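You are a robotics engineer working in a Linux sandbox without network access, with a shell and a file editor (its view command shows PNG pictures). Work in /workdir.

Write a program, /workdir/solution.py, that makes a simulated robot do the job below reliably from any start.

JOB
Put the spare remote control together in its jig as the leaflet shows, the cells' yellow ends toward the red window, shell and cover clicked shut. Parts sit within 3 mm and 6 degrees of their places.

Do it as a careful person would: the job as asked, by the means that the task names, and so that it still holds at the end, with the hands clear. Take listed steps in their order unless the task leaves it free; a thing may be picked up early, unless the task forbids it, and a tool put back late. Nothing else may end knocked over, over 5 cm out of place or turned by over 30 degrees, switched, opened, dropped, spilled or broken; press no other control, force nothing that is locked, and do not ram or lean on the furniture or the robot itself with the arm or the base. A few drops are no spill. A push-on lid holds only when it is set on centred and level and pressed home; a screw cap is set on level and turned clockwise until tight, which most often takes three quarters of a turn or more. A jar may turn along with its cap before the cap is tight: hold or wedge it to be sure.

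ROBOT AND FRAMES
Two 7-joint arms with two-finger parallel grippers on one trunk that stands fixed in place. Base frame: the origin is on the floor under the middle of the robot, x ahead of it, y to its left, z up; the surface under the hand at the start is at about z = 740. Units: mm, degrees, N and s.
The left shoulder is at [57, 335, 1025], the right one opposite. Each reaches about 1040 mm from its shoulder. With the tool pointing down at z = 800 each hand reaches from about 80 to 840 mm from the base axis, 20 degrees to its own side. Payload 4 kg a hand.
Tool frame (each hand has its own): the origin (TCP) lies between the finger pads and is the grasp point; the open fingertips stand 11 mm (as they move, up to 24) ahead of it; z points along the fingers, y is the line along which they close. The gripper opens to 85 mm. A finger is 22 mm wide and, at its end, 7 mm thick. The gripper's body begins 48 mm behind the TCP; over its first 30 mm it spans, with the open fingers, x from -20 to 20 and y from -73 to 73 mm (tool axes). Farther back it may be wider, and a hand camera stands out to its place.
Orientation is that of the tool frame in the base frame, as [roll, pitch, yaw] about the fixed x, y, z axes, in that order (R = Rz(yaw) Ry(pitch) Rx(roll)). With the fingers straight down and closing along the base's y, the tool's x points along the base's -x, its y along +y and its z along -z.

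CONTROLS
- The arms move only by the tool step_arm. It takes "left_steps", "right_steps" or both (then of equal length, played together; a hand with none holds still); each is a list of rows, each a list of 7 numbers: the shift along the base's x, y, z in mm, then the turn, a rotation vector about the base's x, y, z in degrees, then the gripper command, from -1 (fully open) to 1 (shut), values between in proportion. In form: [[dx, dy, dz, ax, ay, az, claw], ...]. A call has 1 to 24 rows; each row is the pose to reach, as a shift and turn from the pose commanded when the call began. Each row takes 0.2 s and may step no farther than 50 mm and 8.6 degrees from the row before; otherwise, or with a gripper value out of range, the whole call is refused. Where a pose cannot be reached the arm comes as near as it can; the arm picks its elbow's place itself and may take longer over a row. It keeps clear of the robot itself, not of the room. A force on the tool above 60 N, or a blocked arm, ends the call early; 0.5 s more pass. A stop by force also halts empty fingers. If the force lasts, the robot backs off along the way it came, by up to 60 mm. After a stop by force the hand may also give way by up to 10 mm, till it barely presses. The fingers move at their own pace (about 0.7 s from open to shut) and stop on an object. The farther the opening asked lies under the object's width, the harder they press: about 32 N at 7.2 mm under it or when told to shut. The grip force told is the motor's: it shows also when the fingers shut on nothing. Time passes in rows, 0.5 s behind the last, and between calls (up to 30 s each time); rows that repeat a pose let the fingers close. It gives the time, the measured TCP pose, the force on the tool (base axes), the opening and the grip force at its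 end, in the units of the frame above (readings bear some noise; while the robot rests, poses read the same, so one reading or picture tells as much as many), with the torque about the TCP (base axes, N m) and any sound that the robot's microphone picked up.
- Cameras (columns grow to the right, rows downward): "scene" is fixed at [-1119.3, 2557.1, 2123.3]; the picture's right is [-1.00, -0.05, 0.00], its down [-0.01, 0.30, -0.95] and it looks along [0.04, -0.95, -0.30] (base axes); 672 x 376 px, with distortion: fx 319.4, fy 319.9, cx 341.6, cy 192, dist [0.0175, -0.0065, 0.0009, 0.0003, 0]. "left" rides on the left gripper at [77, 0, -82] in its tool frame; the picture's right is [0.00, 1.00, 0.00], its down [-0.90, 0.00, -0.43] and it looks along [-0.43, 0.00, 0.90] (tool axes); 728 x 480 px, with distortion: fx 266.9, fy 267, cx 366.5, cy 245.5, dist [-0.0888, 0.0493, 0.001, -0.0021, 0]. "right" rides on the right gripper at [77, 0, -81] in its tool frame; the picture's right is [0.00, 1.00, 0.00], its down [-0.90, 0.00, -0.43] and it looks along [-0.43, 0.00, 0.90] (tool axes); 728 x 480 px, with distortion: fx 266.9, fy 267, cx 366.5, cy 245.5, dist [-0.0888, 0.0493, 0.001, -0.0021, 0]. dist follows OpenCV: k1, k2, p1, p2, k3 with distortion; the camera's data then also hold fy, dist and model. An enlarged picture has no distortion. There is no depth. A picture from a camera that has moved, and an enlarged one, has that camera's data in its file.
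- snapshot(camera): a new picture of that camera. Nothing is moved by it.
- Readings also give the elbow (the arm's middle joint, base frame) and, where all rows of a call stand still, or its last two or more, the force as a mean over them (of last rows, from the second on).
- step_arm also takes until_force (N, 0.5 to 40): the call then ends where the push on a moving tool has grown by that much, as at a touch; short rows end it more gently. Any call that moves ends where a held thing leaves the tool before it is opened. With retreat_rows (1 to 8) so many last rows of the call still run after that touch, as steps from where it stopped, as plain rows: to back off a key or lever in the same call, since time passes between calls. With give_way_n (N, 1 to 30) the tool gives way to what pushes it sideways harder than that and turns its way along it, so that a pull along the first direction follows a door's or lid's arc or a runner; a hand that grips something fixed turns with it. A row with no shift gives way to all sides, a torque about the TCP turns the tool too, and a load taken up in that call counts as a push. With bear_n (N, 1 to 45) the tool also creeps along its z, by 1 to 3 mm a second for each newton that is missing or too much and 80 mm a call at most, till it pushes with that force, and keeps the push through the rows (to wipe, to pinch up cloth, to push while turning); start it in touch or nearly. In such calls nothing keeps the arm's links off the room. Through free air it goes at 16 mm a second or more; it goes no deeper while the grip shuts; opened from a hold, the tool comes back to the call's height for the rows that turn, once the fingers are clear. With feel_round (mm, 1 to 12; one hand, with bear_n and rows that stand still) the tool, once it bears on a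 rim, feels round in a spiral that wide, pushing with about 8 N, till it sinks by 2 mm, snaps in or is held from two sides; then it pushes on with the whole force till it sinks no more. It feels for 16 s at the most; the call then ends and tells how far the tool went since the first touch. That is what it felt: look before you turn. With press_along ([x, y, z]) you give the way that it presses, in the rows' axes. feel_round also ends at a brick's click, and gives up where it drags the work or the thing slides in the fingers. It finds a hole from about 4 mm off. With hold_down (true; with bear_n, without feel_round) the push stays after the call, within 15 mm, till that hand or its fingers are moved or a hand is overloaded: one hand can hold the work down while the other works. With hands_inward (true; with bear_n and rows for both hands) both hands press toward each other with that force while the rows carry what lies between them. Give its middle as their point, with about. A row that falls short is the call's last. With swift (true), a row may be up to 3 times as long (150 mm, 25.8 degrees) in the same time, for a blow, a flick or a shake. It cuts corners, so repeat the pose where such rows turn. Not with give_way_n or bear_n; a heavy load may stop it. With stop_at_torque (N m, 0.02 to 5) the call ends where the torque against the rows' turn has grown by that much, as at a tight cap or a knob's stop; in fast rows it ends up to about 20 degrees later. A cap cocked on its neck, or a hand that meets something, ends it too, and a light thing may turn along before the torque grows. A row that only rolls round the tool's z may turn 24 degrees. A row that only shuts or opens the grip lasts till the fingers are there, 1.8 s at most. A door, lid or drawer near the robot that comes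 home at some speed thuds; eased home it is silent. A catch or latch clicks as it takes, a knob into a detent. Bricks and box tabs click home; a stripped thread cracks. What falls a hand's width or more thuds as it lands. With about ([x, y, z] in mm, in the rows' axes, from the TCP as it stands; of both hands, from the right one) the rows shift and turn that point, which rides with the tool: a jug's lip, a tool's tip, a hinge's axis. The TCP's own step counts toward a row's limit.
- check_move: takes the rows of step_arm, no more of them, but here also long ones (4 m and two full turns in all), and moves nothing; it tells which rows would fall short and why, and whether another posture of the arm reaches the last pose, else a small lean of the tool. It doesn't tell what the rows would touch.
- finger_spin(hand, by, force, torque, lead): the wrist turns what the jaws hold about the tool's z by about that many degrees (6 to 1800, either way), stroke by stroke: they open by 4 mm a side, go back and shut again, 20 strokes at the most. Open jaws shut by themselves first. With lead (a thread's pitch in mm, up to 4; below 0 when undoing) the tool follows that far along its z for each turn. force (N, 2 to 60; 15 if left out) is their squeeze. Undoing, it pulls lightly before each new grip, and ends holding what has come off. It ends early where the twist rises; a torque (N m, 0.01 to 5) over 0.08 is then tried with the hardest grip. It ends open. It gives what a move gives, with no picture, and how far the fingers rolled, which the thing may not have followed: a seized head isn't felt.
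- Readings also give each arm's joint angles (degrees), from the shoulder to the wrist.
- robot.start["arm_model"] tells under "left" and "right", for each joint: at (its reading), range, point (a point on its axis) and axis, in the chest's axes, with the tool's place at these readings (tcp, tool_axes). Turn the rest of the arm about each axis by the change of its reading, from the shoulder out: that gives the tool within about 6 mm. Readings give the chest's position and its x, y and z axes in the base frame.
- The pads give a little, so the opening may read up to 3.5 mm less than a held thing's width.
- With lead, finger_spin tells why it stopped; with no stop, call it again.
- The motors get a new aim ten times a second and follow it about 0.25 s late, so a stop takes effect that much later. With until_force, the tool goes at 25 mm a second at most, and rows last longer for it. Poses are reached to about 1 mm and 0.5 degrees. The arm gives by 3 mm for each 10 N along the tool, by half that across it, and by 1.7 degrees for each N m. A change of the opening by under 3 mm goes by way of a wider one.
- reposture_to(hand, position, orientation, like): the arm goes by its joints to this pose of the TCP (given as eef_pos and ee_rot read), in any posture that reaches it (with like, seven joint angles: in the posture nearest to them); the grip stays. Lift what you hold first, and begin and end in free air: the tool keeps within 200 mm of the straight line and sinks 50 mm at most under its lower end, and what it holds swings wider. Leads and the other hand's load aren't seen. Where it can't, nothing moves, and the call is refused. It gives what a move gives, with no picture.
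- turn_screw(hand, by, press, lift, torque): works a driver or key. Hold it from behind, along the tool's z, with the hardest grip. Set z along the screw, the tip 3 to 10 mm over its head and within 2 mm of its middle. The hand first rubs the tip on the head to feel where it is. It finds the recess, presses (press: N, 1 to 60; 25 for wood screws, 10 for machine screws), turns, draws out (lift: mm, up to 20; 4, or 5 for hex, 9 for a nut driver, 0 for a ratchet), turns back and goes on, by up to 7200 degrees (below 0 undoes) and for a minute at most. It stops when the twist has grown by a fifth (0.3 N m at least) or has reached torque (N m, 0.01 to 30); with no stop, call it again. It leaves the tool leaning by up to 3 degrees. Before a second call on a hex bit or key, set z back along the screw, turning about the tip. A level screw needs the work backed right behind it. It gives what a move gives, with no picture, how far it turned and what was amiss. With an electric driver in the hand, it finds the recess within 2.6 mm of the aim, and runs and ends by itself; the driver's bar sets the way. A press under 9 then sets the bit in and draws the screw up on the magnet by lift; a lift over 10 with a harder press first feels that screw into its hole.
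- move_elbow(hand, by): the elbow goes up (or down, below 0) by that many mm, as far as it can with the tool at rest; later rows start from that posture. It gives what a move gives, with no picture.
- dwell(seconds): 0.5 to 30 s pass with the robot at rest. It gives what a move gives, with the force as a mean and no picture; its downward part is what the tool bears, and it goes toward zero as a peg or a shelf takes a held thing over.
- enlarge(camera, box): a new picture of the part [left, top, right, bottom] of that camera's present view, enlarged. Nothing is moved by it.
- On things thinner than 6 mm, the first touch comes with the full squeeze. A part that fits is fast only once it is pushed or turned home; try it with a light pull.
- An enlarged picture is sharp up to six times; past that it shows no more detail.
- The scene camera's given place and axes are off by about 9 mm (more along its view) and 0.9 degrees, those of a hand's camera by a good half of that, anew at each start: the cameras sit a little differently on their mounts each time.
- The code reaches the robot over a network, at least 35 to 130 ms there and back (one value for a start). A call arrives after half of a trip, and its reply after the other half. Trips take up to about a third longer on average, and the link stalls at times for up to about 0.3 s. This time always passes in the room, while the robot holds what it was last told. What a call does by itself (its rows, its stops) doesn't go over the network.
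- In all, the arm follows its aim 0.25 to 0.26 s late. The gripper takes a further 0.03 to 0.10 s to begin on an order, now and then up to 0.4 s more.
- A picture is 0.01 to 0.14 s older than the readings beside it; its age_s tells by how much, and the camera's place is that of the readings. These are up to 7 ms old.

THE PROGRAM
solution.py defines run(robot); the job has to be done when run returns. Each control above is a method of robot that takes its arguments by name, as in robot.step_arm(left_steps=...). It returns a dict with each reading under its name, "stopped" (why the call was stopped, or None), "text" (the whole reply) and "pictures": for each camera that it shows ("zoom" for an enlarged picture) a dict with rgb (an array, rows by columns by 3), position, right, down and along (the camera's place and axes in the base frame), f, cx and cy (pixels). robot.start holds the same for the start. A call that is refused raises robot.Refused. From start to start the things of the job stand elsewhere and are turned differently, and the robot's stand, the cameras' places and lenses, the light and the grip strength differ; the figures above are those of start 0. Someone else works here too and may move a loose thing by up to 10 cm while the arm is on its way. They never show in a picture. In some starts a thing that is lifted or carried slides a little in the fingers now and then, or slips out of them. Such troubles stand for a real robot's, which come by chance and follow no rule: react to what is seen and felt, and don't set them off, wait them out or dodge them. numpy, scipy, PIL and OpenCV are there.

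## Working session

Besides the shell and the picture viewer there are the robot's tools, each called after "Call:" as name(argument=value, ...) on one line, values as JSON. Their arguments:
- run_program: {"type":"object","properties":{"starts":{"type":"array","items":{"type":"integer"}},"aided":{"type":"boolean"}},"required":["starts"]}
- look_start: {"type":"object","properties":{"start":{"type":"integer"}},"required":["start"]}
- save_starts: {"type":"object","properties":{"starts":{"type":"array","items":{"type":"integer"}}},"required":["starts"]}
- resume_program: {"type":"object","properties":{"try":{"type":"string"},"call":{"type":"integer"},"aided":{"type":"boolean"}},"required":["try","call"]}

Start 0 reads:
time_s: 0.0
left_eef_pos: [527.9, 338.8, 987.3]
left_ee_rot: [-180.0, 0.0, 180.0]
left_force: [0.3, -0.2, 0.2]
left_wrist_torque: [-0.05, -0.01, 0.0]
left_finger_gap: 85.3
left_finger_force: 0.0
left_joint angles: [-30.8, 32.4, -48.6, 85.1, 24.8, 73.7, 159.6]
left_elbow: [246.0, 451.2, 1381.7]
right_eef_pos: [534.1, -101.5, 1007.8]
right_ee_rot: [-180.0, 0.1, 180.0]
right_force: [-0.4, 0.6, -0.6]
right_wrist_torque: [-0.02, 0.01, 0.02]
right_finger_gap: 85.1
right_finger_force: 0.0
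right_joint angles: [8.7, 34.8, -31.4, 70.2, 17.6, 79.5, 141.3]
right_elbow: [296.1, -298.4, 1369.3]
chest position: [0.0, -0.0, 1024.7]
chest axes: [[1.0, 0.0, 0.0], [0.0, 1.0, 0.0], [0.0, 0.0, 1.0]]
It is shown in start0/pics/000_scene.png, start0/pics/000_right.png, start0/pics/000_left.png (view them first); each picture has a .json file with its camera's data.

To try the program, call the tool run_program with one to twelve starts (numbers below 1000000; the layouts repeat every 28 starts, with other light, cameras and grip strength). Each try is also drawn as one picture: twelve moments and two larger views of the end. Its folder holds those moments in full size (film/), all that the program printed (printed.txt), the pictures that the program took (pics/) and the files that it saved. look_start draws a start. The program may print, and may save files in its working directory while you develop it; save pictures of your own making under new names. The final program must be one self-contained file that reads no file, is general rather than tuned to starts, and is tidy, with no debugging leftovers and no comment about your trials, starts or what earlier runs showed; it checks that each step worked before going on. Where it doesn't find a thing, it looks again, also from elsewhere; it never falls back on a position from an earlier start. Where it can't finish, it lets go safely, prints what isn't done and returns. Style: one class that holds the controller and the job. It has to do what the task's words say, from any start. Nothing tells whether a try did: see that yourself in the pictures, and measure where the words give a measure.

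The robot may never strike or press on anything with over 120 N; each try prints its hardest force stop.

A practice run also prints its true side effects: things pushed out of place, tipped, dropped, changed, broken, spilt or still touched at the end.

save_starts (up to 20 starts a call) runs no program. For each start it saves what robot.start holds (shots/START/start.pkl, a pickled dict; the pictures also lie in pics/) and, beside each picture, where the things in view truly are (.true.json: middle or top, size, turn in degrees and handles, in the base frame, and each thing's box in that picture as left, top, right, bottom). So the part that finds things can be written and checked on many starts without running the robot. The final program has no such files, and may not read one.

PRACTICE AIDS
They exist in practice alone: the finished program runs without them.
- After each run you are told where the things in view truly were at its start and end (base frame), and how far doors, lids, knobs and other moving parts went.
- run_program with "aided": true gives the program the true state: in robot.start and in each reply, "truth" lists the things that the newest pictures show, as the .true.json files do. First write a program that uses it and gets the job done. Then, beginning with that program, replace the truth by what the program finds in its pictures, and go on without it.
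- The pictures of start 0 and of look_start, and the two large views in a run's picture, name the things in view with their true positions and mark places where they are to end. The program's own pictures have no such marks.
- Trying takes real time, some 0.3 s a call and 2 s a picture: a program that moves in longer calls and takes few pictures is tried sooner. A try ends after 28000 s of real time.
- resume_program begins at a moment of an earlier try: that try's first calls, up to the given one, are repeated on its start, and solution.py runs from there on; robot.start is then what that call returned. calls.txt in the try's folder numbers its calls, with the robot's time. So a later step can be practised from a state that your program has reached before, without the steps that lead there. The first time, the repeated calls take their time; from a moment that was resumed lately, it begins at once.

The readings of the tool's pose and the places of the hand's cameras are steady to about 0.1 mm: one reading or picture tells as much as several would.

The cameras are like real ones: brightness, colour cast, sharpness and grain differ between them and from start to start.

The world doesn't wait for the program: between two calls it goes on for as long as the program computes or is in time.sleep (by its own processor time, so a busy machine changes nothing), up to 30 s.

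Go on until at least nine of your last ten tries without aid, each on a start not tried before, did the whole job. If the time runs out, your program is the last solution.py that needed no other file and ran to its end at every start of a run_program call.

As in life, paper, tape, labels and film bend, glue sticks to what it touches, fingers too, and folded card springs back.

```bash
cd /workdir && ls -laR . | head -50 && cat start0/pics/*.json | head -200; nproc; free -g; python3 -V
```

```text
.:
total 16
drwxr-xr-x  4 agent agent 4096 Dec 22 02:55 .
drwxr-xr-x 22 root  root  4096 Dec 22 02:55 ..
drwxr-xr-x  2 agent agent 4096 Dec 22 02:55 pics
drwxr-xr-x  3 agent agent 4096 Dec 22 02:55 start0

./pics:
total 8
drwxr-xr-x 2 agent agent 4096 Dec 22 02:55 .
drwxr-xr-x 4 agent agent 4096 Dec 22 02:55 ..

./start0:
total 12
drwxr-xr-x 3 agent agent 4096 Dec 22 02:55 .
drwxr-xr-x 4 agent agent 4096 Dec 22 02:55 ..
drwxr-xr-x 2 agent agent 4096 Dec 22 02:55 pics

./start0/pics:
total 1128
drwxr-xr-x 2 agent agent   4096 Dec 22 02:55 .
drwxr-xr-x 3 agent agent   4096 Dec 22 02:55 ..
-rw-r--r-- 1 agent agent    272 Jan  1  1970 000_left.json
-rw-r--r-- 1 agent agent 396690 Jan  1  1970 000_left.png
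-rw-r--r-- 1 agent agent    273 Jan  1  1970 000_right.json
-rw-r--r-- 1 agent agent 399268 Jan  1  1970 000_right.png
-rw-r--r-- 1 agent agent    276 Jan  1  1970 000_scene.json
-rw-r--r-- 1 agent agent 333877 Jan  1  1970 000_scene.png
{"position": [450.0, 339.6, 1069.8], "right": [0.0001, 1.0, -0.0006], "down": [0.9027, 0.0002, 0.4303], "along": [0.4303, -0.0006, -0.9027], "f": 266.9, "cx": 366.5, "cy": 245.5, "fy": 267.0, "dist": [-0.0888, 0.0493, 0.001, -0.0021, 0], "model": "radial", "age_s": 0.023}{"position": [457.0, -102.6, 1087.9], "right": [0.0006, 1.0, 0.0002], "down": [0.9019, -0.0007, 0.4319], "along": [0.4319, -0.0001, -0.9019], "f": 266.9, "cx": 366.5, "cy": 245.5, "fy": 267.0, "dist": [-0.0888, 0.0493, 0.001, -0.0021, 0], "model": "radial", "age_s": 0.031}{"position": [-1119.3, 2557.1, 2123.3], "right": [-0.9989, -0.047, 0.0], "down": [-0.014, 0.2982, -0.9544], "along": [0.0449, -0.9534, -0.2985], "f": 319.4, "cx": 341.6, "cy": 192.0, "fy": 319.9, "dist": [0.0175, -0.0065, 0.0009, 0.0003, 0], "model": "radial", "age_s": 0.089}2
               total        used        free      shared  buff/cache   available
Mem:               3           0           3           0           0           3
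Swap:              0           0           0
Python 3.13.15
```

View /workdir/start0/pics/000_scene.png

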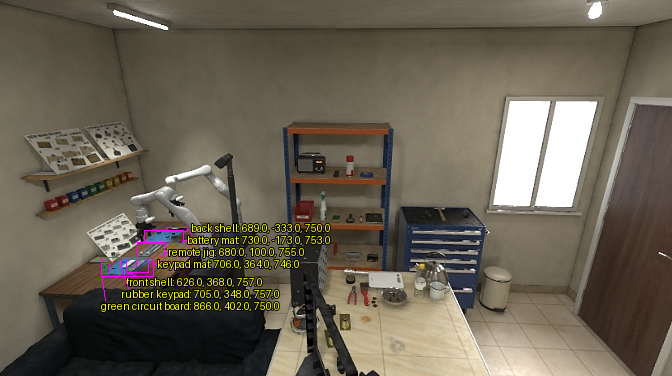

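View /workdir/start0/pics/000_right.png

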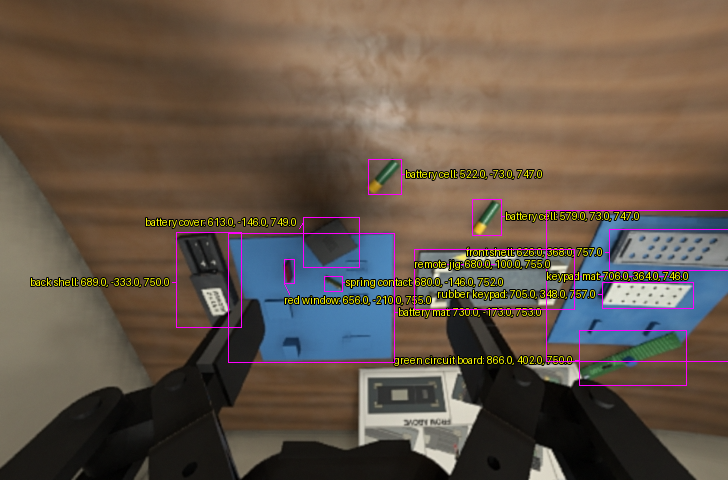

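View /workdir/start0/pics/000_left.png

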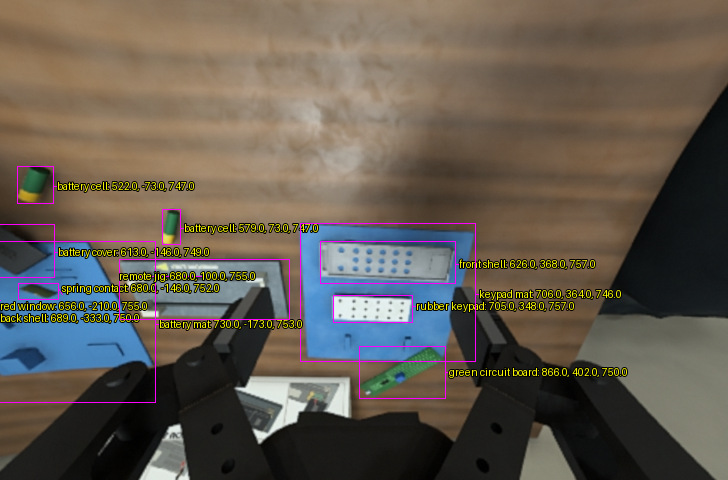

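Call:
save_starts(starts=[0,1,2,3,4,5,6,7,8,9,10,11,12,13])

```text
shots/0: start.pkl, pics/000_scene.true.json, pics/000_right.true.json, pics/000_left.true.json
shots/1: start.pkl, pics/000_scene.true.json, pics/000_right.true.json, pics/000_left.true.json
shots/2: start.pkl, pics/000_scene.true.json, pics/000_right.true.json, pics/000_left.true.json
shots/3: start.pkl, pics/000_scene.true.json, pics/000_right.true.json, pics/000_left.true.json
shots/4: start.pkl, pics/000_scene.true.json, pics/000_right.true.json, pics/000_left.true.json
shots/5: start.pkl, pics/000_scene.true.json, pics/000_right.true.json, pics/000_left.true.json
shots/6: start.pkl, pics/000_scene.true.json, pics/000_right.true.json, pics/000_left.true.json
shots/7: start.pkl, pics/000_scene.true.json, pics/000_right.true.json, pics/000_left.true.json
shots/8: start.pkl, pics/000_scene.true.json, pics/000_right.true.json, pics/000_left.true.json
shots/9: start.pkl, pics/000_scene.true.json, pics/000_right.true.json, pics/000_left.true.json
shots/10: start.pkl, pics/000_scene.true.json, pics/000_right.true.json, pics/000_left.true.json
shots/11: start.pkl, pics/000_scene.true.json, pics/000_right.true.json, pics/000_left.true.json
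shots/12: start.pkl, pics/000_scene.true.json, pics/000_right.true.json, pics/000_left.true.json
shots/13: start.pkl, pics/000_scene.true.json, pics/000_right.true.json, pics/000_left.true.json
```

```bash
cd /workdir && ls shots/0 shots/0/pics; cat shots/0/pics/000_right.true.json; echo; cat shots/0/pics/000_left.true.json; echo; cat shots/0/pics/000_scene.true.json; python3 -c "
import pickle
d=pickle.load(open('shots/0/start.pkl','rb'))
for k,v in d.items():
    if k=='pictures':
        for c,p in v.items(): print(c,{a:(b if a!='rgb' else b.shape) for a,b in p.items()})
    else: print(k,v)
"; pip list 2>/dev/null
```

```text
shots/0:
pics
start.pkl

shots/0/pics:
000_left.json
000_left.png
000_left.true.json
000_right.json
000_right.png
000_right.true.json
000_scene.json
000_scene.png
000_scene.true.json
{"time_s": 0.0, "things": [{"name": "front shell", "centre": [626.0, 368.0, 757.0], "size": [180.0, 52.0, 8.0], "yaw": -93.0, "tilt": 0, "foot_top_z": [753.0, 760.0], "box": [609, 229, 786, 270]}, {"name": "rubber keypad", "centre": [705.0, 348.0, 757.0], "size": [115.0, 43.0, 8.0], "yaw": -93.0, "tilt": 0, "foot_top_z": [753.0, 760.0], "box": [602, 282, 693, 308]}, {"name": "green circuit board", "centre": [866.0, 402.0, 750.0], "size": [165.0, 45.0, 14.0], "yaw": -49.0, "tilt": 3, "foot_top_z": [740.0, 761.0], "box": [579, 330, 686, 385]}, {"name": "red window", "centre": [656.0, -210.0, 755.0], "size": [5.0, 30.0, 21.0], "yaw": -89.0, "tilt": 0, "foot_top_z": [745.0, 766.0], "box": [284, 259, 294, 283]}, {"name": "spring contact", "centre": [680.0, -146.0, 752.0], "size": [5.0, 31.0, 14.0], "yaw": -37.0, "tilt": 0, "foot_top_z": [745.0, 758.0], "box": [324, 276, 342, 291]}, {"name": "back shell", "centre": [689.0, -333.0, 750.0], "size": [180.0, 52.0, 20.0], "yaw":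 5.0, "tilt": 0, "foot_top_z": [740.0, 759.0], "box": [176, 232, 241, 327]}, {"name": "battery cell", "centre": [522.0, -73.0, 747.0], "size": [50.0, 14.0, 14.0], "yaw": -42.0, "tilt": 0, "foot_top_z": [740.0, 754.0], "box": [368, 159, 401, 194]}, {"name": "battery cell", "centre": [579.0, 73.0, 747.0], "size": [50.0, 14.0, 14.0], "yaw": -27.0, "tilt": 0, "foot_top_z": [740.0, 754.0], "box": [472, 199, 501, 235]}, {"name": "battery cover", "centre": [613.0, -146.0, 749.0], "size": [60.0, 52.0, 7.0], "yaw": 120.0, "tilt": 0, "foot_top_z": [745.0, 752.0], "box": [303, 217, 359, 267]}, {"name": "keypad mat", "centre": [706.0, 364.0, 746.0], "size": [240.0, 250.0, 13.0], "yaw": -93.0, "tilt": 0, "foot_top_z": [740.0, 753.0], "box": [546, 210, 822, 361]}, {"name": "battery mat", "centre": [730.0, -173.0, 753.0], "size": [240.0, 250.0, 26.0], "yaw": -89.0, "tilt": 0, "foot_top_z": [740.0, 766.0], "box": [228, 233, 394, 362]}, {"name": "remote jig", "centre": [680.0, 100.0, 755.0], "size": [236.0, 100.0, 30.0], "yaw": -90.0, "tilt": 0, "foot_top_z": [740.0, 770.0], "box": [414, 249, 574, 309]}]}
{"time_s": 0.0, "things": [{"name": "front shell", "centre": [626.0, 368.0, 757.0], "size": [180.0, 52.0, 8.0], "yaw": -93.0, "tilt": 0, "foot_top_z": [753.0, 760.0], "box": [320, 241, 455, 283]}, {"name": "rubber keypad", "centre": [705.0, 348.0, 757.0], "size": [115.0, 43.0, 8.0], "yaw": -93.0, "tilt": 0, "foot_top_z": [753.0, 760.0], "box": [333, 295, 412, 322]}, {"name": "green circuit board", "centre": [866.0, 402.0, 750.0], "size": [165.0, 45.0, 14.0], "yaw": -49.0, "tilt": 3, "foot_top_z": [740.0, 761.0], "box": [359, 346, 445, 398]}, {"name": "red window", "centre": [656.0, -210.0, 755.0], "size": [5.0, 30.0, 21.0], "yaw": -89.0, "tilt": 0, "foot_top_z": [745.0, 766.0], "box": [-67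, 268, -12, 296]}, {"name": "spring contact", "centre": [680.0, -146.0, 752.0], "size": [5.0, 31.0, 14.0], "yaw": -37.0, "tilt": 0, "foot_top_z": [745.0, 758.0], "box": [18, 283, 58, 299]}, {"name": "back shell", "centre": [689.0, -333.0, 750.0], "size": [180.0, 52.0, 20.0], "yaw": 5.0, "tilt": 0, "foot_top_z": [740.0, 759.0], "box": [-405, 236, -31, 394]}, {"name": "battery cell", "centre": [522.0, -73.0, 747.0], "size": [50.0, 14.0, 14.0], "yaw": -42.0, "tilt": 0, "foot_top_z": [740.0, 754.0], "box": [17, 166, 53, 203]}, {"name": "battery cell", "centre": [579.0, 73.0, 747.0], "size": [50.0, 14.0, 14.0], "yaw": -27.0, "tilt": 0, "foot_top_z": [740.0, 754.0], "box": [162, 209, 180, 244]}, {"name": "battery cover", "centre": [613.0, -146.0, 749.0], "size": [60.0, 52.0, 7.0], "yaw": 120.0, "tilt": 0, "foot_top_z": [745.0, 752.0], "box": [-37, 224, 54, 277]}, {"name": "keypad mat", "centre": [706.0, 364.0, 746.0], "size": [240.0, 250.0, 13.0], "yaw": -93.0, "tilt": 0, "foot_top_z": [740.0, 753.0], "box": [300, 223, 475, 361]}, {"name": "battery mat", "centre": [730.0, -173.0, 753.0], "size": [240.0, 250.0, 26.0], "yaw": -89.0, "tilt": 0, "foot_top_z": [740.0, 766.0], "box": [-195, 241, 155, 402]}, {"name": "remote jig", "centre": [680.0, 100.0, 755.0], "size": [236.0, 100.0, 30.0], "yaw": -90.0, "tilt": 0, "foot_top_z": [740.0, 770.0], "box": [119, 259, 289, 319]}]}
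{"time_s": 0.0, "things": [{"name": "front shell", "centre": [626.0, 368.0, 757.0], "size": [180.0, 52.0, 8.0], "yaw": -93.0, "tilt": 0, "foot_top_z": [753.0, 760.0], "box": [126, 259, 148, 272]}, {"name": "rubber keypad", "centre": [705.0, 348.0, 757.0], "size": [115.0, 43.0, 8.0], "yaw": -93.0, "tilt": 0, "foot_top_z": [753.0, 760.0], "box": [121, 259, 136, 267]}, {"name": "green circuit board", "centre": [866.0, 402.0, 750.0], "size": [165.0, 45.0, 14.0], "yaw": -49.0, "tilt": 3, "foot_top_z": [740.0, 761.0], "box": [101, 263, 109, 273]}, {"name": "red window", "centre": [656.0, -210.0, 755.0], "size": [5.0, 30.0, 21.0], "yaw": -89.0, "tilt": 0, "foot_top_z": [745.0, 766.0]}, {"name": "spring contact", "centre": [680.0, -146.0, 752.0], "size": [5.0, 31.0, 14.0], "yaw": -37.0, "tilt": 0, "foot_top_z": [745.0, 758.0]}, {"name": "back shell", "centre": [689.0, -333.0, 750.0], "size": [180.0, 52.0, 20.0], "yaw": 5.0, "tilt": 0, "foot_top_z": [740.0, 759.0], "box": [167, 227, 187, 231]}, {"name": "battery cell", "centre": [522.0, -73.0, 747.0], "size": [50.0, 14.0, 14.0], "yaw": -42.0, "tilt": 0, "foot_top_z": [740.0, 754.0]}, {"name": "battery cell", "centre": [579.0, 73.0, 747.0], "size": [50.0, 14.0, 14.0], "yaw": -27.0, "tilt": 0, "foot_top_z": [740.0, 754.0]}, {"name": "battery cover", "centre": [613.0, -146.0, 749.0], "size": [60.0, 52.0, 7.0], "yaw": 120.0, "tilt": 0, "foot_top_z": [745.0, 752.0]}, {"name": "keypad mat", "centre": [706.0, 364.0, 746.0], "size": [240.0, 250.0, 13.0], "yaw": -93.0, "tilt": 0, "foot_top_z": [740.0, 753.0], "box": [101, 257, 153, 276]}, {"name": "battery mat", "centre": [730.0, -173.0, 753.0], "size": [240.0, 250.0, 26.0], "yaw": -89.0, "tilt": 0, "foot_top_z": [740.0, 766.0], "box": [144, 230, 183, 243]}, {"name": "remote jig", "centre":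 [680.0, 100.0, 755.0], "size": [236.0, 100.0, 30.0], "yaw": -90.0, "tilt": 0, "foot_top_z": [740.0, 770.0], "box": [137, 242, 164, 257]}]}stopped None
text time_s: 0.0
left_eef_pos: [527.9, 338.8, 987.3]
left_ee_rot: [-180.0, 0.0, 180.0]
left_force: [0.3, -0.2, 0.2]
left_wrist_torque: [-0.05, -0.01, 0.0]
left_finger_gap: 85.3
left_finger_force: 0.0
left_joint angles: [-30.8, 32.4, -48.6, 85.1, 24.8, 73.7, 159.6]
left_elbow: [246.0, 451.2, 1381.7]
right_eef_pos: [534.1, -101.5, 1007.8]
right_ee_rot: [-180.0, 0.1, 180.0]
right_force: [-0.4, 0.6, -0.6]
right_wrist_torque: [-0.02, 0.01, 0.02]
right_finger_gap: 85.1
right_finger_force: 0.0
right_joint angles: [8.7, 34.8, -31.4, 70.2, 17.6, 79.5, 141.3]
right_elbow: [296.1, -298.4, 1369.3]
chest position: [0.0, -0.0, 1024.7]
chest axes: [[1.0, 0.0, 0.0], [0.0, 1.0, 0.0], [0.0, 0.0, 1.0]]
time_s 0.0
left_eef_pos [527.9, 338.8, 987.3]
left_ee_rot [-180.0, 0.0, 180.0]
left_force [0.3, -0.2, 0.2]
left_wrist_torque [-0.05, -0.01, 0.0]
left_finger_gap 85.3
left_finger_force 0.0
left_joint angles [-30.8, 32.4, -48.6, 85.1, 24.8, 73.7, 159.6]
left_elbow [246.0, 451.2, 1381.7]
right_eef_pos [534.1, -101.5, 1007.8]
right_ee_rot [-180.0, 0.1, 180.0]
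right_force [-0.4, 0.6, -0.6]
right_wrist_torque [-0.02, 0.01, 0.02]
right_finger_gap 85.1
right_finger_force 0.0
right_joint angles [8.7, 34.8, -31.4, 70.2, 17.6, 79.5, 141.3]
right_elbow [296.1, -298.4, 1369.3]
chest position [0.0, -0.0, 1024.7]
chest axes [[1.0, 0.0, 0.0], [0.0, 1.0, 0.0], [0.0, 0.0, 1.0]]
scene {'position': array([-1119.3,  2557.1,  2123.3]), 'right': array([-0.9989, -0.047 ,  0.    ]), 'down': array([-0.014 ,  0.2982, -0.9544]), 'along': array([ 0.0449, -0.9534, -0.2985]), 'f': 319.4, 'cx': 341.6, 'cy': 192.0, 'fy': 319.9, 'dist': array([ 0.0175, -0.0065,  0.0009,  0.0003,  0.    ]), 'model': 'radial', 'age_s': 0.089, 'rgb': (376, 672, 3)}
right {'position': array([ 457. , -102.6, 1087.9]), 'right': array([6.e-04, 1.e+00, 2.e-04]), 'down': array([ 9.019e-01, -7.000e-04,  4.319e-01]), 'along': array([ 4.319e-01, -1.000e-04, -9.019e-01]), 'f': 266.9, 'cx': 366.5, 'cy': 245.5, 'fy': 267.0, 'dist': array([-0.0888,  0.0493,  0.001 , -0.0021,  0.    ]), 'model': 'radial', 'age_s': 0.031, 'rgb': (480, 728, 3)}
left {'position': array([ 450. ,  339.6, 1069.8]), 'right': array([ 1.e-04,  1.e+00, -6.e-04]), 'down': array([9.027e-01, 2.000e-04, 4.303e-01]), 'along': array([ 4.303e-01, -6.000e-04, -9.027e-01]), 'f': 266.9, 'cx': 366.5, 'cy': 245.5, 'fy': 267.0, 'dist': array([-0.0888,  0.0493,  0.001 , -0.0021,  0.    ]), 'model': 'radial', 'age_s': 0.023, 'rgb': (480, 728, 3)}
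arm_model {'left': {'at': [-30.79, 32.39, -48.61, 85.12, 24.76, 73.67, 159.61], 'range': [[-175.0, 175.0], [-126.0, 126.0], [-175.0, 175.0], [2.0, 145.0], [-175.0, 175.0], [-117.0, 117.0], [-175.0, 175.0]], 'point': [[60.0, 330.0, -128.4], [57.3, 334.6, 0.0], [150.8, 397.8, 177.7], [246.3, 449.8, 357.9], [432.5, 374.4, 301.9], [527.7, 338.9, 272.1], [527.7, 338.7, 104.7]], 'axis': [[0.0, 0.0, -1.0], [-0.5119, 0.8591, 0.0], [0.4601, 0.2742, 0.8445], [0.2059, 0.8923, -0.4019], [0.8997, -0.3341, -0.2809], [0.3481, 0.9374, 0.0001], [0.0002, 0.0, -1.0]], 'slides': [False, False, False, False, False, False, False], 'tcp': [527.7, 338.7, -37.4], 'tool_axes': [[-1.0, -0.0002, -0.0002], [-0.0002, 1.0, 0.0], [0.0002, 0.0, -1.0]]}, 'right': {'at': [8.73, 34.83, -31.42, 70.19, 17.65, 79.49, 141.35], 'range': [[-175.0, 175.0], [-126.0, 126.0], [-175.0, 175.0], [2.0, 145.0], [-175.0, 175.0], [-117.0, 117.0], [-175.0, 175.0]], 'point': [[60.0, -330.0, -128.4], [60.8, -335.3, 0.0], [180.5, -323.4, 172.7], [295.8, -300.2, 347.3], [452.4, -167.2, 311.6], [533.7, -102.0, 292.5], [533.9, -101.7, 125.0]], 'axis': [[0.0, 0.0, 1.0], [-0.1518, 0.9884, 0.0], [-0.5645, -0.0867, -0.8209], [-0.5525, 0.7785, 0.2977], [-0.7683, -0.6142, 0.1804], [-0.6245, 0.781, -0.0005], [-0.0019, -0.0008, 1.0]], 'slides': [False, False, False, False, False, False, False], 'tcp': [534.1, -101.6, -17.0], 'tool_axes': [[-1.0, 0.0001, -0.0019], [0.0001, 1.0, 0.0008], [0.0019, 0.0008, -1.0]]}}
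```

Call:
save_starts(starts=[14,15,16,17,18,19,20,21,22,23,24,25,26,27])

```text
shots/14: start.pkl, pics/000_scene.true.json, pics/000_right.true.json, pics/000_left.true.json
shots/15: start.pkl, pics/000_scene.true.json, pics/000_right.true.json, pics/000_left.true.json
shots/16: start.pkl, pics/000_scene.true.json, pics/000_right.true.json, pics/000_left.true.json
shots/17: start.pkl, pics/000_scene.true.json, pics/000_right.true.json, pics/000_left.true.json
shots/18: start.pkl, pics/000_scene.true.json, pics/000_right.true.json, pics/000_left.true.json
shots/19: start.pkl, pics/000_scene.true.json, pics/000_right.true.json, pics/000_left.true.json
shots/20: start.pkl, pics/000_scene.true.json, pics/000_right.true.json, pics/000_left.true.json
shots/21: start.pkl, pics/000_scene.true.json, pics/000_right.true.json, pics/000_left.true.json
shots/22: start.pkl, pics/000_scene.true.json, pics/000_right.true.json, pics/000_left.true.json
shots/23: start.pkl, pics/000_scene.true.json, pics/000_right.true.json, pics/000_left.true.json
shots/24: start.pkl, pics/000_scene.true.json, pics/000_right.true.json, pics/000_left.true.json
shots/25: start.pkl, pics/000_scene.true.json, pics/000_right.true.json, pics/000_left.true.json
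shots/26: start.pkl, pics/000_scene.true.json, pics/000_right.true.json, pics/000_left.true.json
shots/27: start.pkl, pics/000_scene.true.json, pics/000_right.true.json, pics/000_left.true.json
```

```bash
cd /workdir && mkdir -p tools tmp && cat > tools/layouts.py <<'E'
import json,pickle,glob
for s in range(28):
    d=pickle.load(open(f'shots/{s}/start.pkl','rb'))
    th={}
    for c in ('scene','left','right'):
        for t in json.load(open(f'shots/{s}/pics/000_{c}.true.json'))['things']:
            th[(t['name'],tuple(t['centre']))]=t
    print('---',s,d['left_eef_pos'],d['left_ee_rot'],d['right_eef_pos'],d['right_ee_rot'],d['chest position'])
    print('; '.join(f"{t['name'].replace('battery ','b').replace('green circuit ','')} {[int(x) for x in t['centre']]} y{t['yaw']:.0f} t{t['tilt']}" for k,t in sorted(th.items())))
E
python3 tools/layouts.py; python3 -c "
import numpy,scipy,cv2,PIL;print(numpy.__version__,scipy.__version__,cv2.__version__,PIL.__version__)
import matplotlib"
```

```text
--- 0 [527.9, 338.8, 987.3] [-180.0, 0.0, 180.0] [534.1, -101.5, 1007.8] [-180.0, 0.1, 180.0] [0.0, -0.0, 1024.7]
back shell [689, -333, 750] y5 t0; bcell [522, -73, 747] y-42 t0; bcell [579, 73, 747] y-27 t0; bcover [613, -146, 749] y120 t0; bmat [730, -173, 753] y-89 t0; front shell [626, 368, 757] y-93 t0; board [866, 402, 750] y-49 t3; keypad mat [706, 364, 746] y-93 t0; red window [656, -210, 755] y-89 t0; remote jig [680, 100, 755] y-90 t0; rubber keypad [705, 348, 757] y-93 t0; spring contact [680, -146, 752] y-37 t0
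--- 1 [473.3, 267.0, 1084.6] [180.0, 0.0, -180.0] [445.9, -112.2, 1034.3] [180.0, 0.0, 180.0] [0.0, -0.1, 1025.1]
back shell [741, -305, 755] y65 t0; bcell [437, -21, 747] y104 t0; bcell [714, -51, 747] y17 t0; bcover [569, -119, 749] y83 t0; bmat [620, -230, 753] y-90 t0; front shell [540, 330, 757] y-90 t0; board [760, 391, 751] y-60 t4; keypad mat [620, 330, 746] y-90 t0; red window [545, -265, 755] y-90 t0; remote jig [580, 50, 755] y-90 t0; rubber keypad [620, 314, 757] y-90 t0; spring contact [503, -132, 752] y-109 t0
--- 2 [504.5, 202.3, 1013.0] [180.0, 0.0, 180.0] [499.1, -289.6, 1035.1] [180.0, 0.1, -180.0] [0.1, -0.0, 1024.9]
back shell [781, -488, 750] y1 t0; bcell [563, -376, 752] y10 t1; bcell [768, -97, 747] y-56 t0; bcover [470, -264, 744] y-1 t0; bmat [670, -280, 753] y-90 t0; front shell [584, 271, 757] y-85 t0; board [785, 315, 756] y-179 t10; keypad mat [663, 278, 746] y-85 t0; red window [595, -315, 755] y-90 t0; remote jig [630, 0, 755] y-90 t0; rubber keypad [665, 263, 757] y-85 t0; spring contact [546, -102, 747] y53 t0
--- 3 [526.3, 341.1, 1011.6] [180.0, 0.0, -180.0] [510.7, -185.6, 1008.1] [-180.0, 0.0, 180.0] [0.2, -0.2, 1024.8]
back shell [821, -302, 759] y140 t6; bcell [519, 65, 747] y55 t0; bcell [573, 37, 747] y111 t0; bcover [651, -339, 746] y13 t6; bmat [727, -232, 753] y-90 t0; front shell [614, 312, 757] y-71 t0; board [777, 457, 756] y57 t6; keypad mat [690, 337, 746] y-71 t0; red window [652, -267, 755] y-90 t0; remote jig [680, 50, 755] y-90 t0; rubber keypad [695, 323, 757] y-71 t0; spring contact [539, -183, 747] y-21 t0
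--- 4 [494.4, 385.4, 1088.0] [-180.0, 0.1, 179.9] [451.5, -87.8, 1077.3] [180.0, 0.0, 180.0] [0.1, -0.0, 1024.9]
back shell [856, -108, 759] y-86 t0; bcell [576, -103, 747] y5 t0; bcell [654, -62, 752] y-22 t11; bcover [598, -278, 744] y77 t0; front shell [671, 421, 757] y-89 t0; board [857, 473, 757] y99 t15; keypad mat [751, 422, 746] y-89 t0; red window [704, -154, 755] y-86 t0; rubber keypad [751, 406, 757] y-89 t0; spring contact [566, 31, 747] y-157 t0
--- 5 [426.3, 172.5, 1061.8] [180.0, 0.0, -180.0] [494.2, -226.5, 1011.4] [-180.0, 0.1, 179.9] [0.0, -0.1, 1024.8]
back shell [891, -286, 753] y-7 t2; bcell [593, -226, 752] y4 t11; bcell [817, 20, 747] y60 t0; bcover [499, -369, 744] y-128 t0; bmat [720, -280, 753] y-90 t0; front shell [609, 298, 757] y-101 t0; board [758, 248, 760] y70 t0; keypad mat [688, 282, 746] y-101 t0; red window [645, -315, 755] y-90 t0; remote jig [680, 0, 755] y-90 t0; rubber keypad [685, 267, 757] y-101 t0; spring contact [546, -121, 747] y-27 t0
--- 6 [435.7, 147.0, 1070.9] [-180.0, 0.0, 180.0] [426.9, -171.3, 1072.0] [179.9, 0.1, 180.0] [0.0, -0.1, 1024.8]
back shell [714, -209, 759] y-143 t0; bcell [517, -149, 747] y121 t0; bcell [581, -516, 747] y53 t0; bcover [507, -398, 744] y97 t0; bmat [670, -280, 753] y-90 t0; front shell [590, 280, 757] y-90 t0; board [817, 326, 754] y27 t10; keypad mat [670, 280, 746] y-90 t0; red window [595, -315, 755] y-90 t0; remote jig [630, 0, 755] y-90 t0; rubber keypad [670, 264, 757] y-90 t0; spring contact [489, -202, 747] y111 t0
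--- 7 [442.4, 125.6, 1088.5] [180.0, 0.0, -180.0] [427.4, -169.3, 1064.7] [180.0, 0.0, 180.0] [-0.1, -0.1, 1024.9]
back shell [750, -280, 759] y-90 t0; bcell [461, -304, 747] y-54 t0; bcell [716, -149, 750] y-82 t8; bcover [531, -384, 746] y-63 t6; bmat [670, -280, 753] y-90 t0; front shell [582, 320, 757] y-93 t0; board [744, 108, 750] y72 t2; keypad mat [662, 316, 746] y-93 t0; red window [595, -315, 755] y-90 t0; remote jig [630, 0, 755] y-90 t0; rubber keypad [661, 300, 757] y-93 t0; spring contact [517, -136, 747] y-29 t0
--- 8 [453.7, 75.5, 1028.0] [-180.0, 0.0, 180.0] [478.3, -349.6, 1089.1] [-180.0, 0.1, -180.0] [0.1, -0.1, 1025.1]
back shell [532, -145, 753] y84 t7; bcell [472, -97, 747] y-89 t0; bcell [482, -364, 747] y-132 t165; bcover [695, -473, 746] y168 t6; bmat [670, -330, 753] y-90 t0; front shell [578, 224, 757] y-87 t0; board [759, 105, 754] y-89 t5; keypad mat [658, 228, 746] y-87 t0; red window [595, -365, 755] y-90 t0; remote jig [630, -50, 755] y-90 t0; rubber keypad [659, 213, 757] y-87 t0
--- 9 [523.1, 240.8, 1034.8] [-180.0, 0.0, -180.0] [495.6, -222.7, 998.0] [-180.0, 0.0, -180.0] [0.1, 0.1, 1024.8]
back shell [783, -297, 754] y180 t2; bcell [645, -251, 752] y178 t11; bcell [680, 22, 747] y-172 t0; bcover [634, -400, 750] y-92 t5; bmat [630, -289, 753] y-87 t0; front shell [528, 259, 757] y-89 t0; board [688, 262, 760] y-89 t0; keypad mat [608, 261, 746] y-89 t0; red window [557, -329, 755] y-87 t0; remote jig [580, 0, 755] y-90 t0; rubber keypad [609, 245, 757] y-89 t0; spring contact [702, -82, 747] y8 t0
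--- 10 [514.8, 174.3, 1031.3] [-180.0, 0.1, -180.0] [494.0, -226.3, 997.8] [180.0, 0.0, -180.0] [-0.0, 0.1, 1024.7]
back shell [800, -180, 759] y-90 t0; bcell [515, -165, 747] y67 t0; bcell [605, -255, 752] y-84 t0; bcover [681, -442, 744] y-48 t0; bmat [720, -180, 753] y-90 t0; front shell [622, 393, 757] y-94 t0; board [755, 257, 751] y-3 t10; keypad mat [702, 388, 746] y-94 t0; red window [645, -215, 755] y-90 t0; remote jig [680, 100, 755] y-90 t0; rubber keypad [701, 372, 757] y-94 t0
--- 11 [503.4, 204.1, 1040.8] [-180.0, 0.0, 180.0] [425.3, -174.6, 1067.4] [179.9, 0.1, 180.0] [-0.2, -0.0, 1024.8]
back shell [751, -200, 758] y-169 t2; bcell [590, -49, 747] y22 t156; bcell [812, -24, 747] y101 t0; bcover [601, -379, 746] y-143 t6; bmat [705, -231, 753] y-87 t0; front shell [631, 351, 757] y-84 t0; board [790, 369, 760] y-84 t0; keypad mat [711, 360, 746] y-84 t0; red window [632, -270, 755] y-87 t0; remote jig [680, 50, 755] y-90 t0; rubber keypad [712, 345, 757] y-84 t0; spring contact [584, -21, 747] y-108 t0
--- 12 [282.4, 598.0, 1076.9] [180.0, 0.0, 180.0] [447.2, -107.1, 1068.9] [-180.0, 0.0, -180.0] [-0.0, 0.1, 1024.7]
back shell [905, -218, 753] y-64 t3; bcell [535, -140, 747] y-15 t0; bcell [680, -311, 750] y112 t91; bcover [505, -270, 744] y41 t0; bmat [734, -174, 753] y-92 t0; front shell [640, 397, 757] y-88 t0; board [864, 448, 755] y19 t11; red window [657, -207, 755] y-92 t0; remote jig [680, 100, 755] y-90 t0; rubber keypad [721, 384, 757] y-88 t0; spring contact [636, -87, 752] y-175 t0
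--- 13 [512.4, 180.6, 1047.4] [180.0, 0.0, 180.0] [481.7, -251.9, 1039.3] [180.0, 0.1, 179.9] [0.0, -0.2, 1024.9]
back shell [699, -315, 759] y-90 t0; bcell [414, -362, 747] y146 t0; bcell [715, 17, 747] y14 t0; bcover [630, -290, 749] y-85 t0; bmat [619, -315, 753] y-90 t0; front shell [540, 230, 757] y-90 t0; board [762, 282, 751] y122 t4; keypad mat [620, 230, 746] y-90 t0; red window [545, -350, 755] y-90 t0; remote jig [580, -50, 755] y-90 t0; rubber keypad [620, 214, 757] y-90 t0; spring contact [476, -52, 747] y23 t0
--- 14 [418.8, 189.8, 1088.9] [-180.0, 0.0, 180.0] [431.5, -158.4, 1067.8] [180.0, 0.0, 180.0] [-0.1, 0.0, 1025.0]
back shell [612, -600, 750] y173 t0; bcell [468, -272, 747] y-112 t0; bcell [775, -345, 752] y-85 t11; bcover [770, -202, 746] y-36 t6; bmat [670, -334, 753] y-89 t0; front shell [560, 302, 757] y-107 t0; board [781, 301, 756] y167 t6; keypad mat [637, 278, 746] y-107 t0; red window [596, -371, 755] y-89 t0; remote jig [630, -50, 755] y-90 t0; rubber keypad [632, 263, 757] y-107 t0
--- 15 [443.0, 123.2, 1086.9] [180.0, 0.0, -180.0] [472.7, -268.3, 1076.2] [180.0, 0.1, -180.0] [-0.0, 0.1, 1024.7]
back shell [760, -166, 759] y143 t0; bcell [584, -67, 747] y-33 t0; bcell [611, -482, 747] y130 t0; bcover [745, -382, 746] y54 t6; bmat [711, -236, 753] y-88 t0; front shell [640, 330, 757] y-90 t0; board [556, 214, 747] y-84 t0; red window [638, -274, 755] y-88 t0; remote jig [680, 50, 755] y-90 t0; rubber keypad [720, 314, 757] y-90 t0; spring contact [525, -296, 747] y1 t0
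--- 16 [475.6, 262.6, 1079.6] [180.0, 0.0, 180.0] [529.0, -124.1, 986.2] [180.0, 0.0, -180.0] [0.1, 0.2, 1024.9]
back shell [700, -180, 759] y-90 t0; bcell [477, -337, 747] y84 t0; bcell [569, -128, 752] y-78 t0; bcover [771, -209, 746] y0 t5; bmat [620, -180, 753] y-90 t0; front shell [527, 437, 757] y-99 t0; board [737, 456, 752] y67 t0; keypad mat [606, 425, 746] y-99 t0; red window [545, -215, 755] y-90 t0; remote jig [580, 100, 755] y-90 t0; remote leaflet [875, 100, 873] y-90 t0; rubber keypad [604, 409, 757] y-99 t0; spring contact [709, -20, 747] y153 t0
--- 17 [485.3, 244.3, 1016.4] [-180.0, 0.0, -180.0] [435.3, -148.3, 1072.7] [-180.0, 0.0, -180.0] [-0.0, -0.1, 1024.9]
back shell [663, -142, 758] y171 t4; bcell [463, -139, 747] y-132 t156; bcell [700, 128, 747] y-74 t0; bcover [733, -17, 744] y-75 t0; bmat [620, -180, 753] y-90 t0; front shell [540, 392, 757] y-81 t0; board [769, 456, 750] y119 t4; keypad mat [619, 404, 746] y-81 t0; red window [545, -215, 755] y-90 t0; remote jig [580, 100, 755] y-90 t0; rubber keypad [621, 389, 757] y-81 t0; spring contact [543, -304, 751] y21 t18
--- 18 [525.8, 136.6, 1017.8] [180.0, 0.0, -180.0] [472.9, -268.1, 1025.2] [180.0, 0.1, 179.9] [0.1, 0.0, 1024.8]
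back shell [753, 57, 750] y-76 t0; bcell [654, -302, 752] y13 t0; bcell [691, -224, 752] y132 t0; bcover [459, -307, 744] y-173 t0; bmat [684, -313, 753] y-88 t0; front shell [590, 280, 757] y-90 t0; board [812, 329, 751] y-41 t3; keypad mat [670, 280, 746] y-90 t0; red window [610, -350, 755] y-88 t0; remote jig [630, 0, 755] y-90 t0; rubber keypad [670, 264, 757] y-90 t0; spring contact [590, -378, 752] y79 t0
--- 19 [478.3, 257.7, 1070.8] [179.9, 0.0, 180.0] [490.3, -234.3, 1032.2] [-180.0, 0.1, 179.9] [-0.1, -0.0, 1024.7]
back shell [752, -177, 759] y-24 t0; bcell [546, -200, 747] y-142 t0; bcell [575, -331, 749] y-161 t15; bcover [818, -3, 744] y95 t0; bmat [720, -230, 753] y-90 t0; front shell [619, 366, 757] y-98 t0; board [763, 364, 759] y80 t18; keypad mat [699, 355, 746] y-98 t0; red window [645, -265, 755] y-90 t0; remote jig [680, 50, 755] y-90 t0; rubber keypad [696, 339, 757] y-98 t0; spring contact [673, -383, 747] y-16 t0
--- 20 [526.1, 136.1, 1017.7] [180.0, 0.0, -180.0] [483.4, -248.6, 1041.8] [-180.0, 0.1, 179.9] [0.1, -0.0, 1024.9]
back shell [805, -38, 750] y-91 t0; bcell [623, -430, 752] y-31 t0; bcell [632, -193, 747] y-176 t0; bcover [721, -231, 751] y138 t7; bmat [720, -330, 753] y-90 t0; front shell [625, 218, 757] y-86 t0; board [840, 310, 751] y179 t3; keypad mat [705, 223, 746] y-86 t0; red window [645, -365, 755] y-90 t0; remote jig [680, -50, 755] y-90 t0; rubber keypad [706, 207, 757] y-86 t0; spring contact [498, -289, 747] y37 t0
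--- 21 [498.8, 215.9, 1032.3] [180.0, 0.0, -180.0] [434.4, -151.1, 1056.3] [179.9, 0.1, -180.0] [0.0, -0.0, 1024.8]
back shell [781, -205, 757] y4 t5; bcell [527, -214, 747] y-35 t0; bcell [787, -376, 747] y-172 t0; bcover [688, -370, 747] y73 t5; front shell [665, 347, 757] y-94 t0; board [824, 416, 757] y-105 t7; keypad mat [745, 341, 746] y-94 t0; red window [695, -265, 755] y-90 t0; remote jig [730, 50, 755] y-90 t0; rubber keypad [744, 326, 757] y-94 t0; spring contact [648, -304, 752] y37 t0
--- 22 [448.9, 98.7, 1036.2] [180.0, 0.0, -180.0] [538.5, -369.3, 1019.2] [180.0, 0.1, 180.0] [0.1, 0.2, 1024.7]
back shell [740, -227, 758] y-85 t3; bcell [582, -269, 752] y168 t11; bcell [677, -394, 752] y117 t11; bcover [918, -392, 744] y-64 t0; bmat [670, -280, 753] y-90 t0; front shell [586, 291, 757] y-78 t0; board [786, 401, 751] y115 t5; keypad mat [665, 307, 746] y-78 t0; red window [595, -315, 755] y-90 t0; remote jig [630, 0, 755] y-90 t0; rubber keypad [668, 292, 757] y-78 t0; spring contact [435, -358, 747] y-38 t0
--- 23 [422.7, 342.0, 1080.2] [-180.0, 0.1, -179.9] [444.8, -116.4, 1056.9] [-180.0, 0.0, 180.0] [-0.1, -0.0, 1024.7]
back shell [805, -177, 755] y-52 t3; bcell [555, -279, 747] y-61 t0; bcell [741, -22, 752] y-2 t11; bcover [520, -22, 746] y137 t6; bmat [670, -130, 753] y-90 t0; front shell [585, 470, 757] y-104 t0; board [738, 373, 760] y-127 t7; keypad mat [663, 451, 746] y-104 t0; red window [595, -165, 755] y-90 t0; remote jig [630, 150, 755] y-90 t0; rubber keypad [660, 436, 757] y-104 t0; spring contact [683, 2, 749] y-30 t12
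--- 24 [492.7, 229.3, 1055.9] [-180.0, 0.0, -180.0] [447.5, -105.5, 1038.1] [-180.0, 0.0, 180.0] [-0.1, -0.1, 1024.9]
back shell [645, -213, 758] y-175 t4; bcell [646, -404, 747] y140 t71; bcell [687, -48, 747] y143 t0; bcover [458, -207, 747] y-177 t6; bmat [600, -243, 753] y-89 t0; front shell [520, 314, 757] y-89 t0; board [659, 405, 752] y-3 t0; keypad mat [600, 316, 746] y-89 t0; red window [525, -279, 755] y-89 t0; remote jig [580, 50, 755] y-90 t0; rubber keypad [600, 300, 757] y-89 t0; spring contact [645, -103, 747] y-89 t0
--- 25 [483.4, 248.3, 996.3] [-179.9, 0.0, 180.0] [493.2, -228.2, 1028.6] [-180.0, 0.1, 179.9] [-0.1, -0.0, 1024.8]
back shell [816, -284, 755] y-59 t3; bcell [484, -261, 747] y67 t150; bcell [619, -78, 747] y-8 t65; bcover [681, -385, 746] y-168 t6; bmat [674, -237, 753] y-95 t0; front shell [581, 339, 757] y-97 t0; board [783, 324, 752] y-12 t0; keypad mat [661, 330, 746] y-97 t0; red window [596, -265, 755] y-95 t0; remote jig [630, 50, 755] y-90 t0; rubber keypad [659, 314, 757] y-97 t0; spring contact [458, -118, 747] y-123 t0
--- 26 [507.6, 368.3, 1048.3] [-179.9, 0.1, 180.0] [530.3, -117.6, 1016.6] [179.9, 0.0, 180.0] [-0.1, 0.0, 1024.8]
back shell [661, -273, 754] y128 t3; bcell [534, 145, 747] y119 t0; bcell [809, -24, 750] y-42 t8; bcover [454, -237, 744] y6 t0; bmat [670, -130, 753] y-90 t0; front shell [590, 430, 757] y-90 t0; board [501, 460, 747] y-92 t0; keypad mat [670, 430, 746] y-90 t0; red window [595, -165, 755] y-90 t0; remote jig [630, 150, 755] y-90 t0; rubber keypad [670, 414, 757] y-90 t0; spring contact [512, 37, 747] y86 t0
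--- 27 [517.5, 166.0, 997.4] [180.0, 0.0, 180.0] [530.0, -335.1, 989.7] [-180.0, 0.1, 180.0] [-0.1, 0.0, 1025.0]
back shell [594, -513, 752] y-149 t2; bcell [423, -249, 747] y-122 t0; bcell [452, -150, 747] y12 t0; bcover [681, -273, 752] y-16 t6; bmat [618, -337, 753] y-88 t0; front shell [540, 255, 757] y-93 t0; board [776, 276, 750] y61 t3; keypad mat [620, 251, 746] y-93 t0; red window [544, -375, 755] y-88 t0; remote jig [580, -50, 755] y-90 t0; remote leaflet [866, -49, 873] y-89 t0; rubber keypad [619, 236, 757] y-93 t0; spring contact [895, -367, 747] y120 t0
2.3.5 1.16.1 4.12.0 12.3.0Traceback (most recent call last):
  File "<string>", line 3, in <module>
    import matplotlib
ModuleNotFoundError: No module named 'matplotlib'
```

```bash
cd /workdir && python3 -c "
from PIL import Image
for g in range(2):
    W=Image.new('RGB',(728*2,480*3))
    for i,s in enumerate(range(1+g*3,4+g*3)):
        W.paste(Image.open(f'shots/{s}/pics/000_right.png'),(0,480*i))
        W.paste(Image.open(f'shots/{s}/pics/000_left.png'),(728,480*i))
    W.save(f'tmp/m{g}.png')
"
```

```text
(no output)
```

View /workdir/tmp/m0.png

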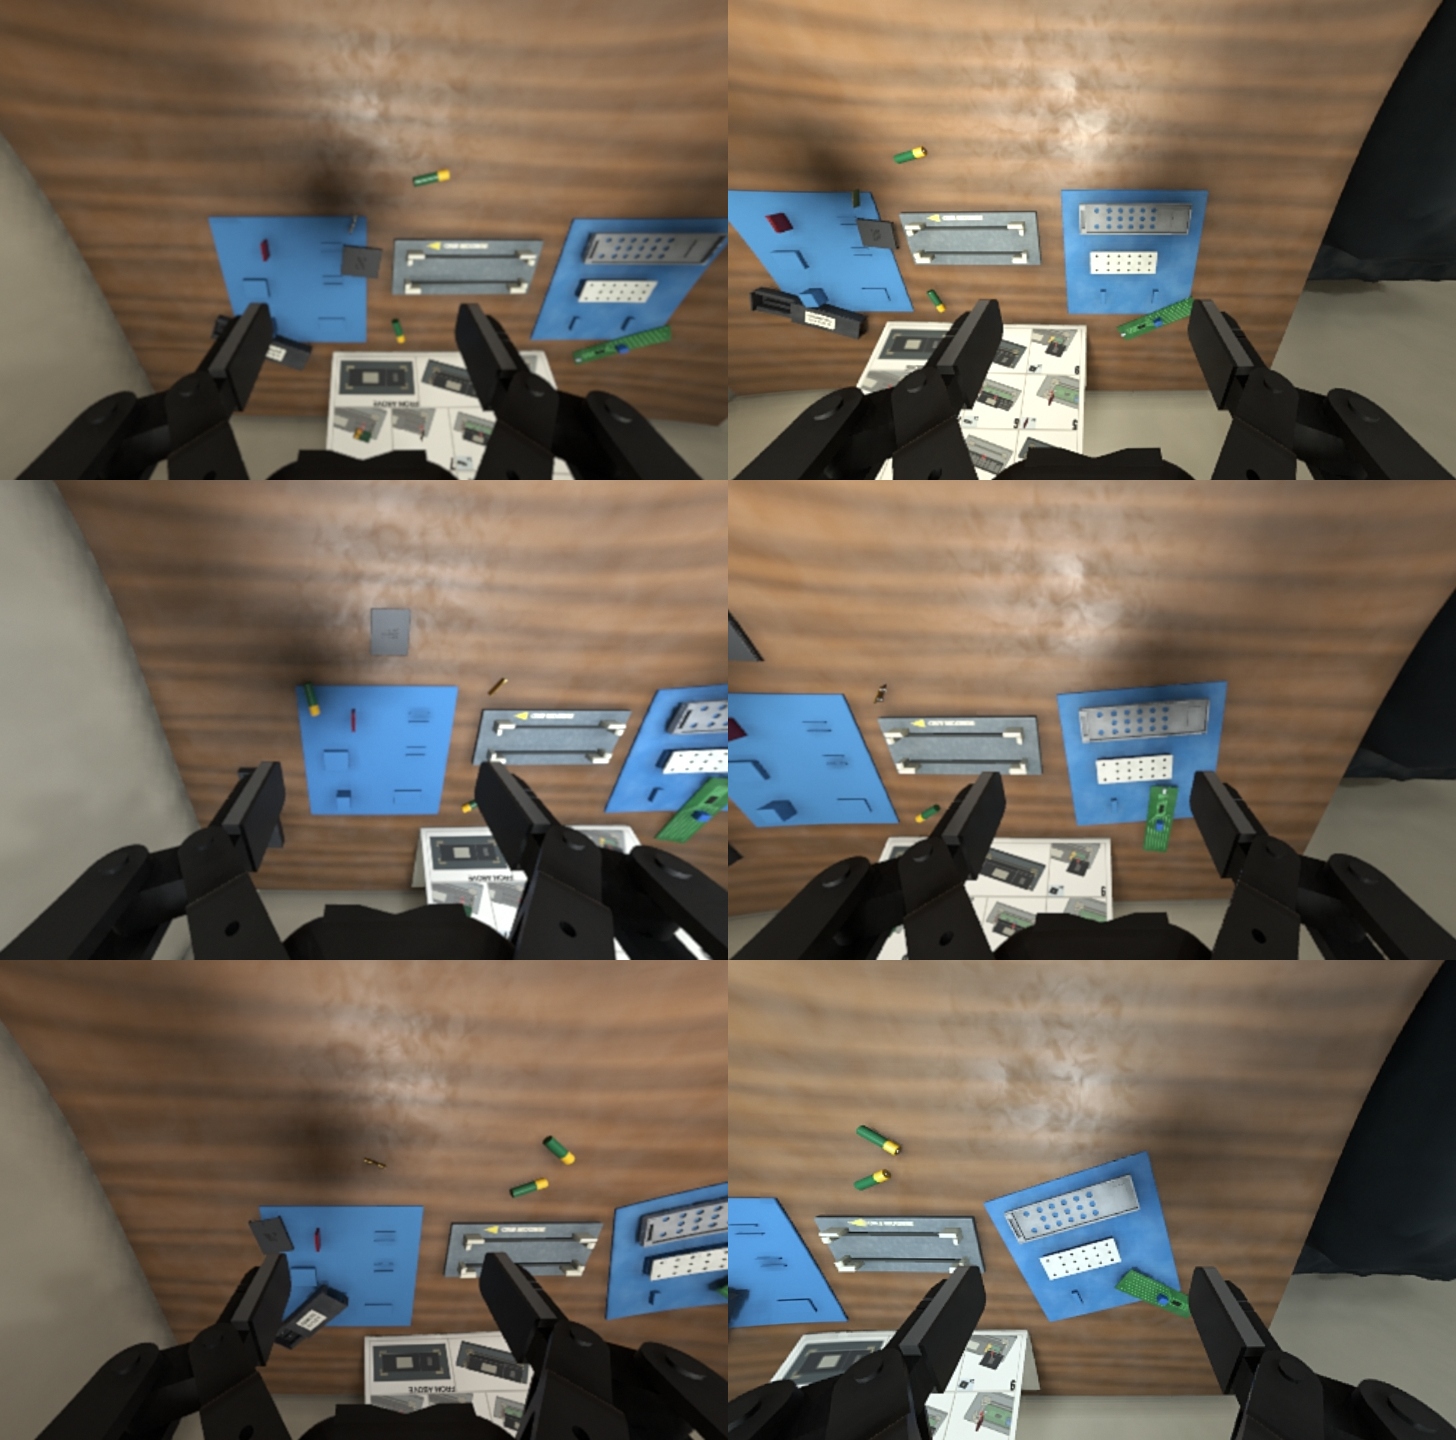

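```bash
cd /workdir && cat > tools/base.py <<'E'
import numpy as np, cv2, pickle, json, time
from scipy.spatial.transform import Rotation as Rot

def rz(a): return Rot.from_euler('z',a,degrees=True).as_matrix()
def ry(a): return Rot.from_euler('y',a,degrees=True).as_matrix()
def rx(a): return Rot.from_euler('x',a,degrees=True).as_matrix()
DOWN=np.diag([-1.,1.,-1.])   # camera toward robot?  (rpy 180,0,180)

class Ctl:
    def __init__(s,robot):
        s.robot=robot; s.last=robot.start; s.claw={'left':-1.,'right':-1.}; s.n=0
    def pose(s,h):
        return np.array(s.last[h+'_eef_pos'],float), Rot.from_euler('xyz',s.last[h+'_ee_rot'],degrees=True).as_matrix()
    def move(s,h,p=None,R=None,claw=None,step=40,astep=8,extra=0,**kw):
        p0,R0=s.pose(h)
        p=p0 if p is None else np.array(p,float); R=R0 if R is None else R
        if claw is not None: s.claw[h]=claw
        while True:
            p0,R0=s.pose(h)
            d=p-p0; rv=Rot.from_matrix(R@R0.T).as_rotvec(degrees=True)
            n=max(1,int(np.ceil(max(np.linalg.norm(d)/step,np.linalg.norm(rv)/astep))))
            m=min(n,24-extra)
            rows=[[*map(float,d*i/n),*map(float,rv*i/n),s.claw[h]] for i in range(1,m+1)]
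            rows+=[rows[-1]]*extra
            s.last=getattr(s.robot,'step_arm')(**{h+'_steps':rows},**kw)
            if s.last['stopped']: print('STOP',s.last['stopped'])
            if m==n or s.last['stopped']: return s.last
    def snap(s,h):
        r=s.robot.snapshot(camera=h); return r
E
cat > tools/mk.sh <<'E'
#!/bin/bash
cat tools/base.py $1 > solution.py
E
chmod +x tools/mk.sh
cat > tmp/e1.py <<'E'
def run(robot):
    c=Ctl(robot)
    r=c.move('right',[450,-300,1050])
    print(r['text']); print(r.keys(), r['pictures'].keys())
    r=c.move('left',[640,100,1000],ry(-45)@DOWN)
    print(r['text'])
    r=robot.snapshot(camera='left'); print(r['text'], r.keys())
    r=c.move('left',[720,100,1040],ry(-50)@DOWN)
    r=robot.snapshot(camera='left')
    r=robot.enlarge(camera='left',box=[200,50,520,300]); print(r['text']); print({k:(v if k!='rgb' else v.shape) for k,v in r['pictures']['zoom'].items()})
E
tools/mk.sh tmp/e1.py
```

```text
(no output)
```

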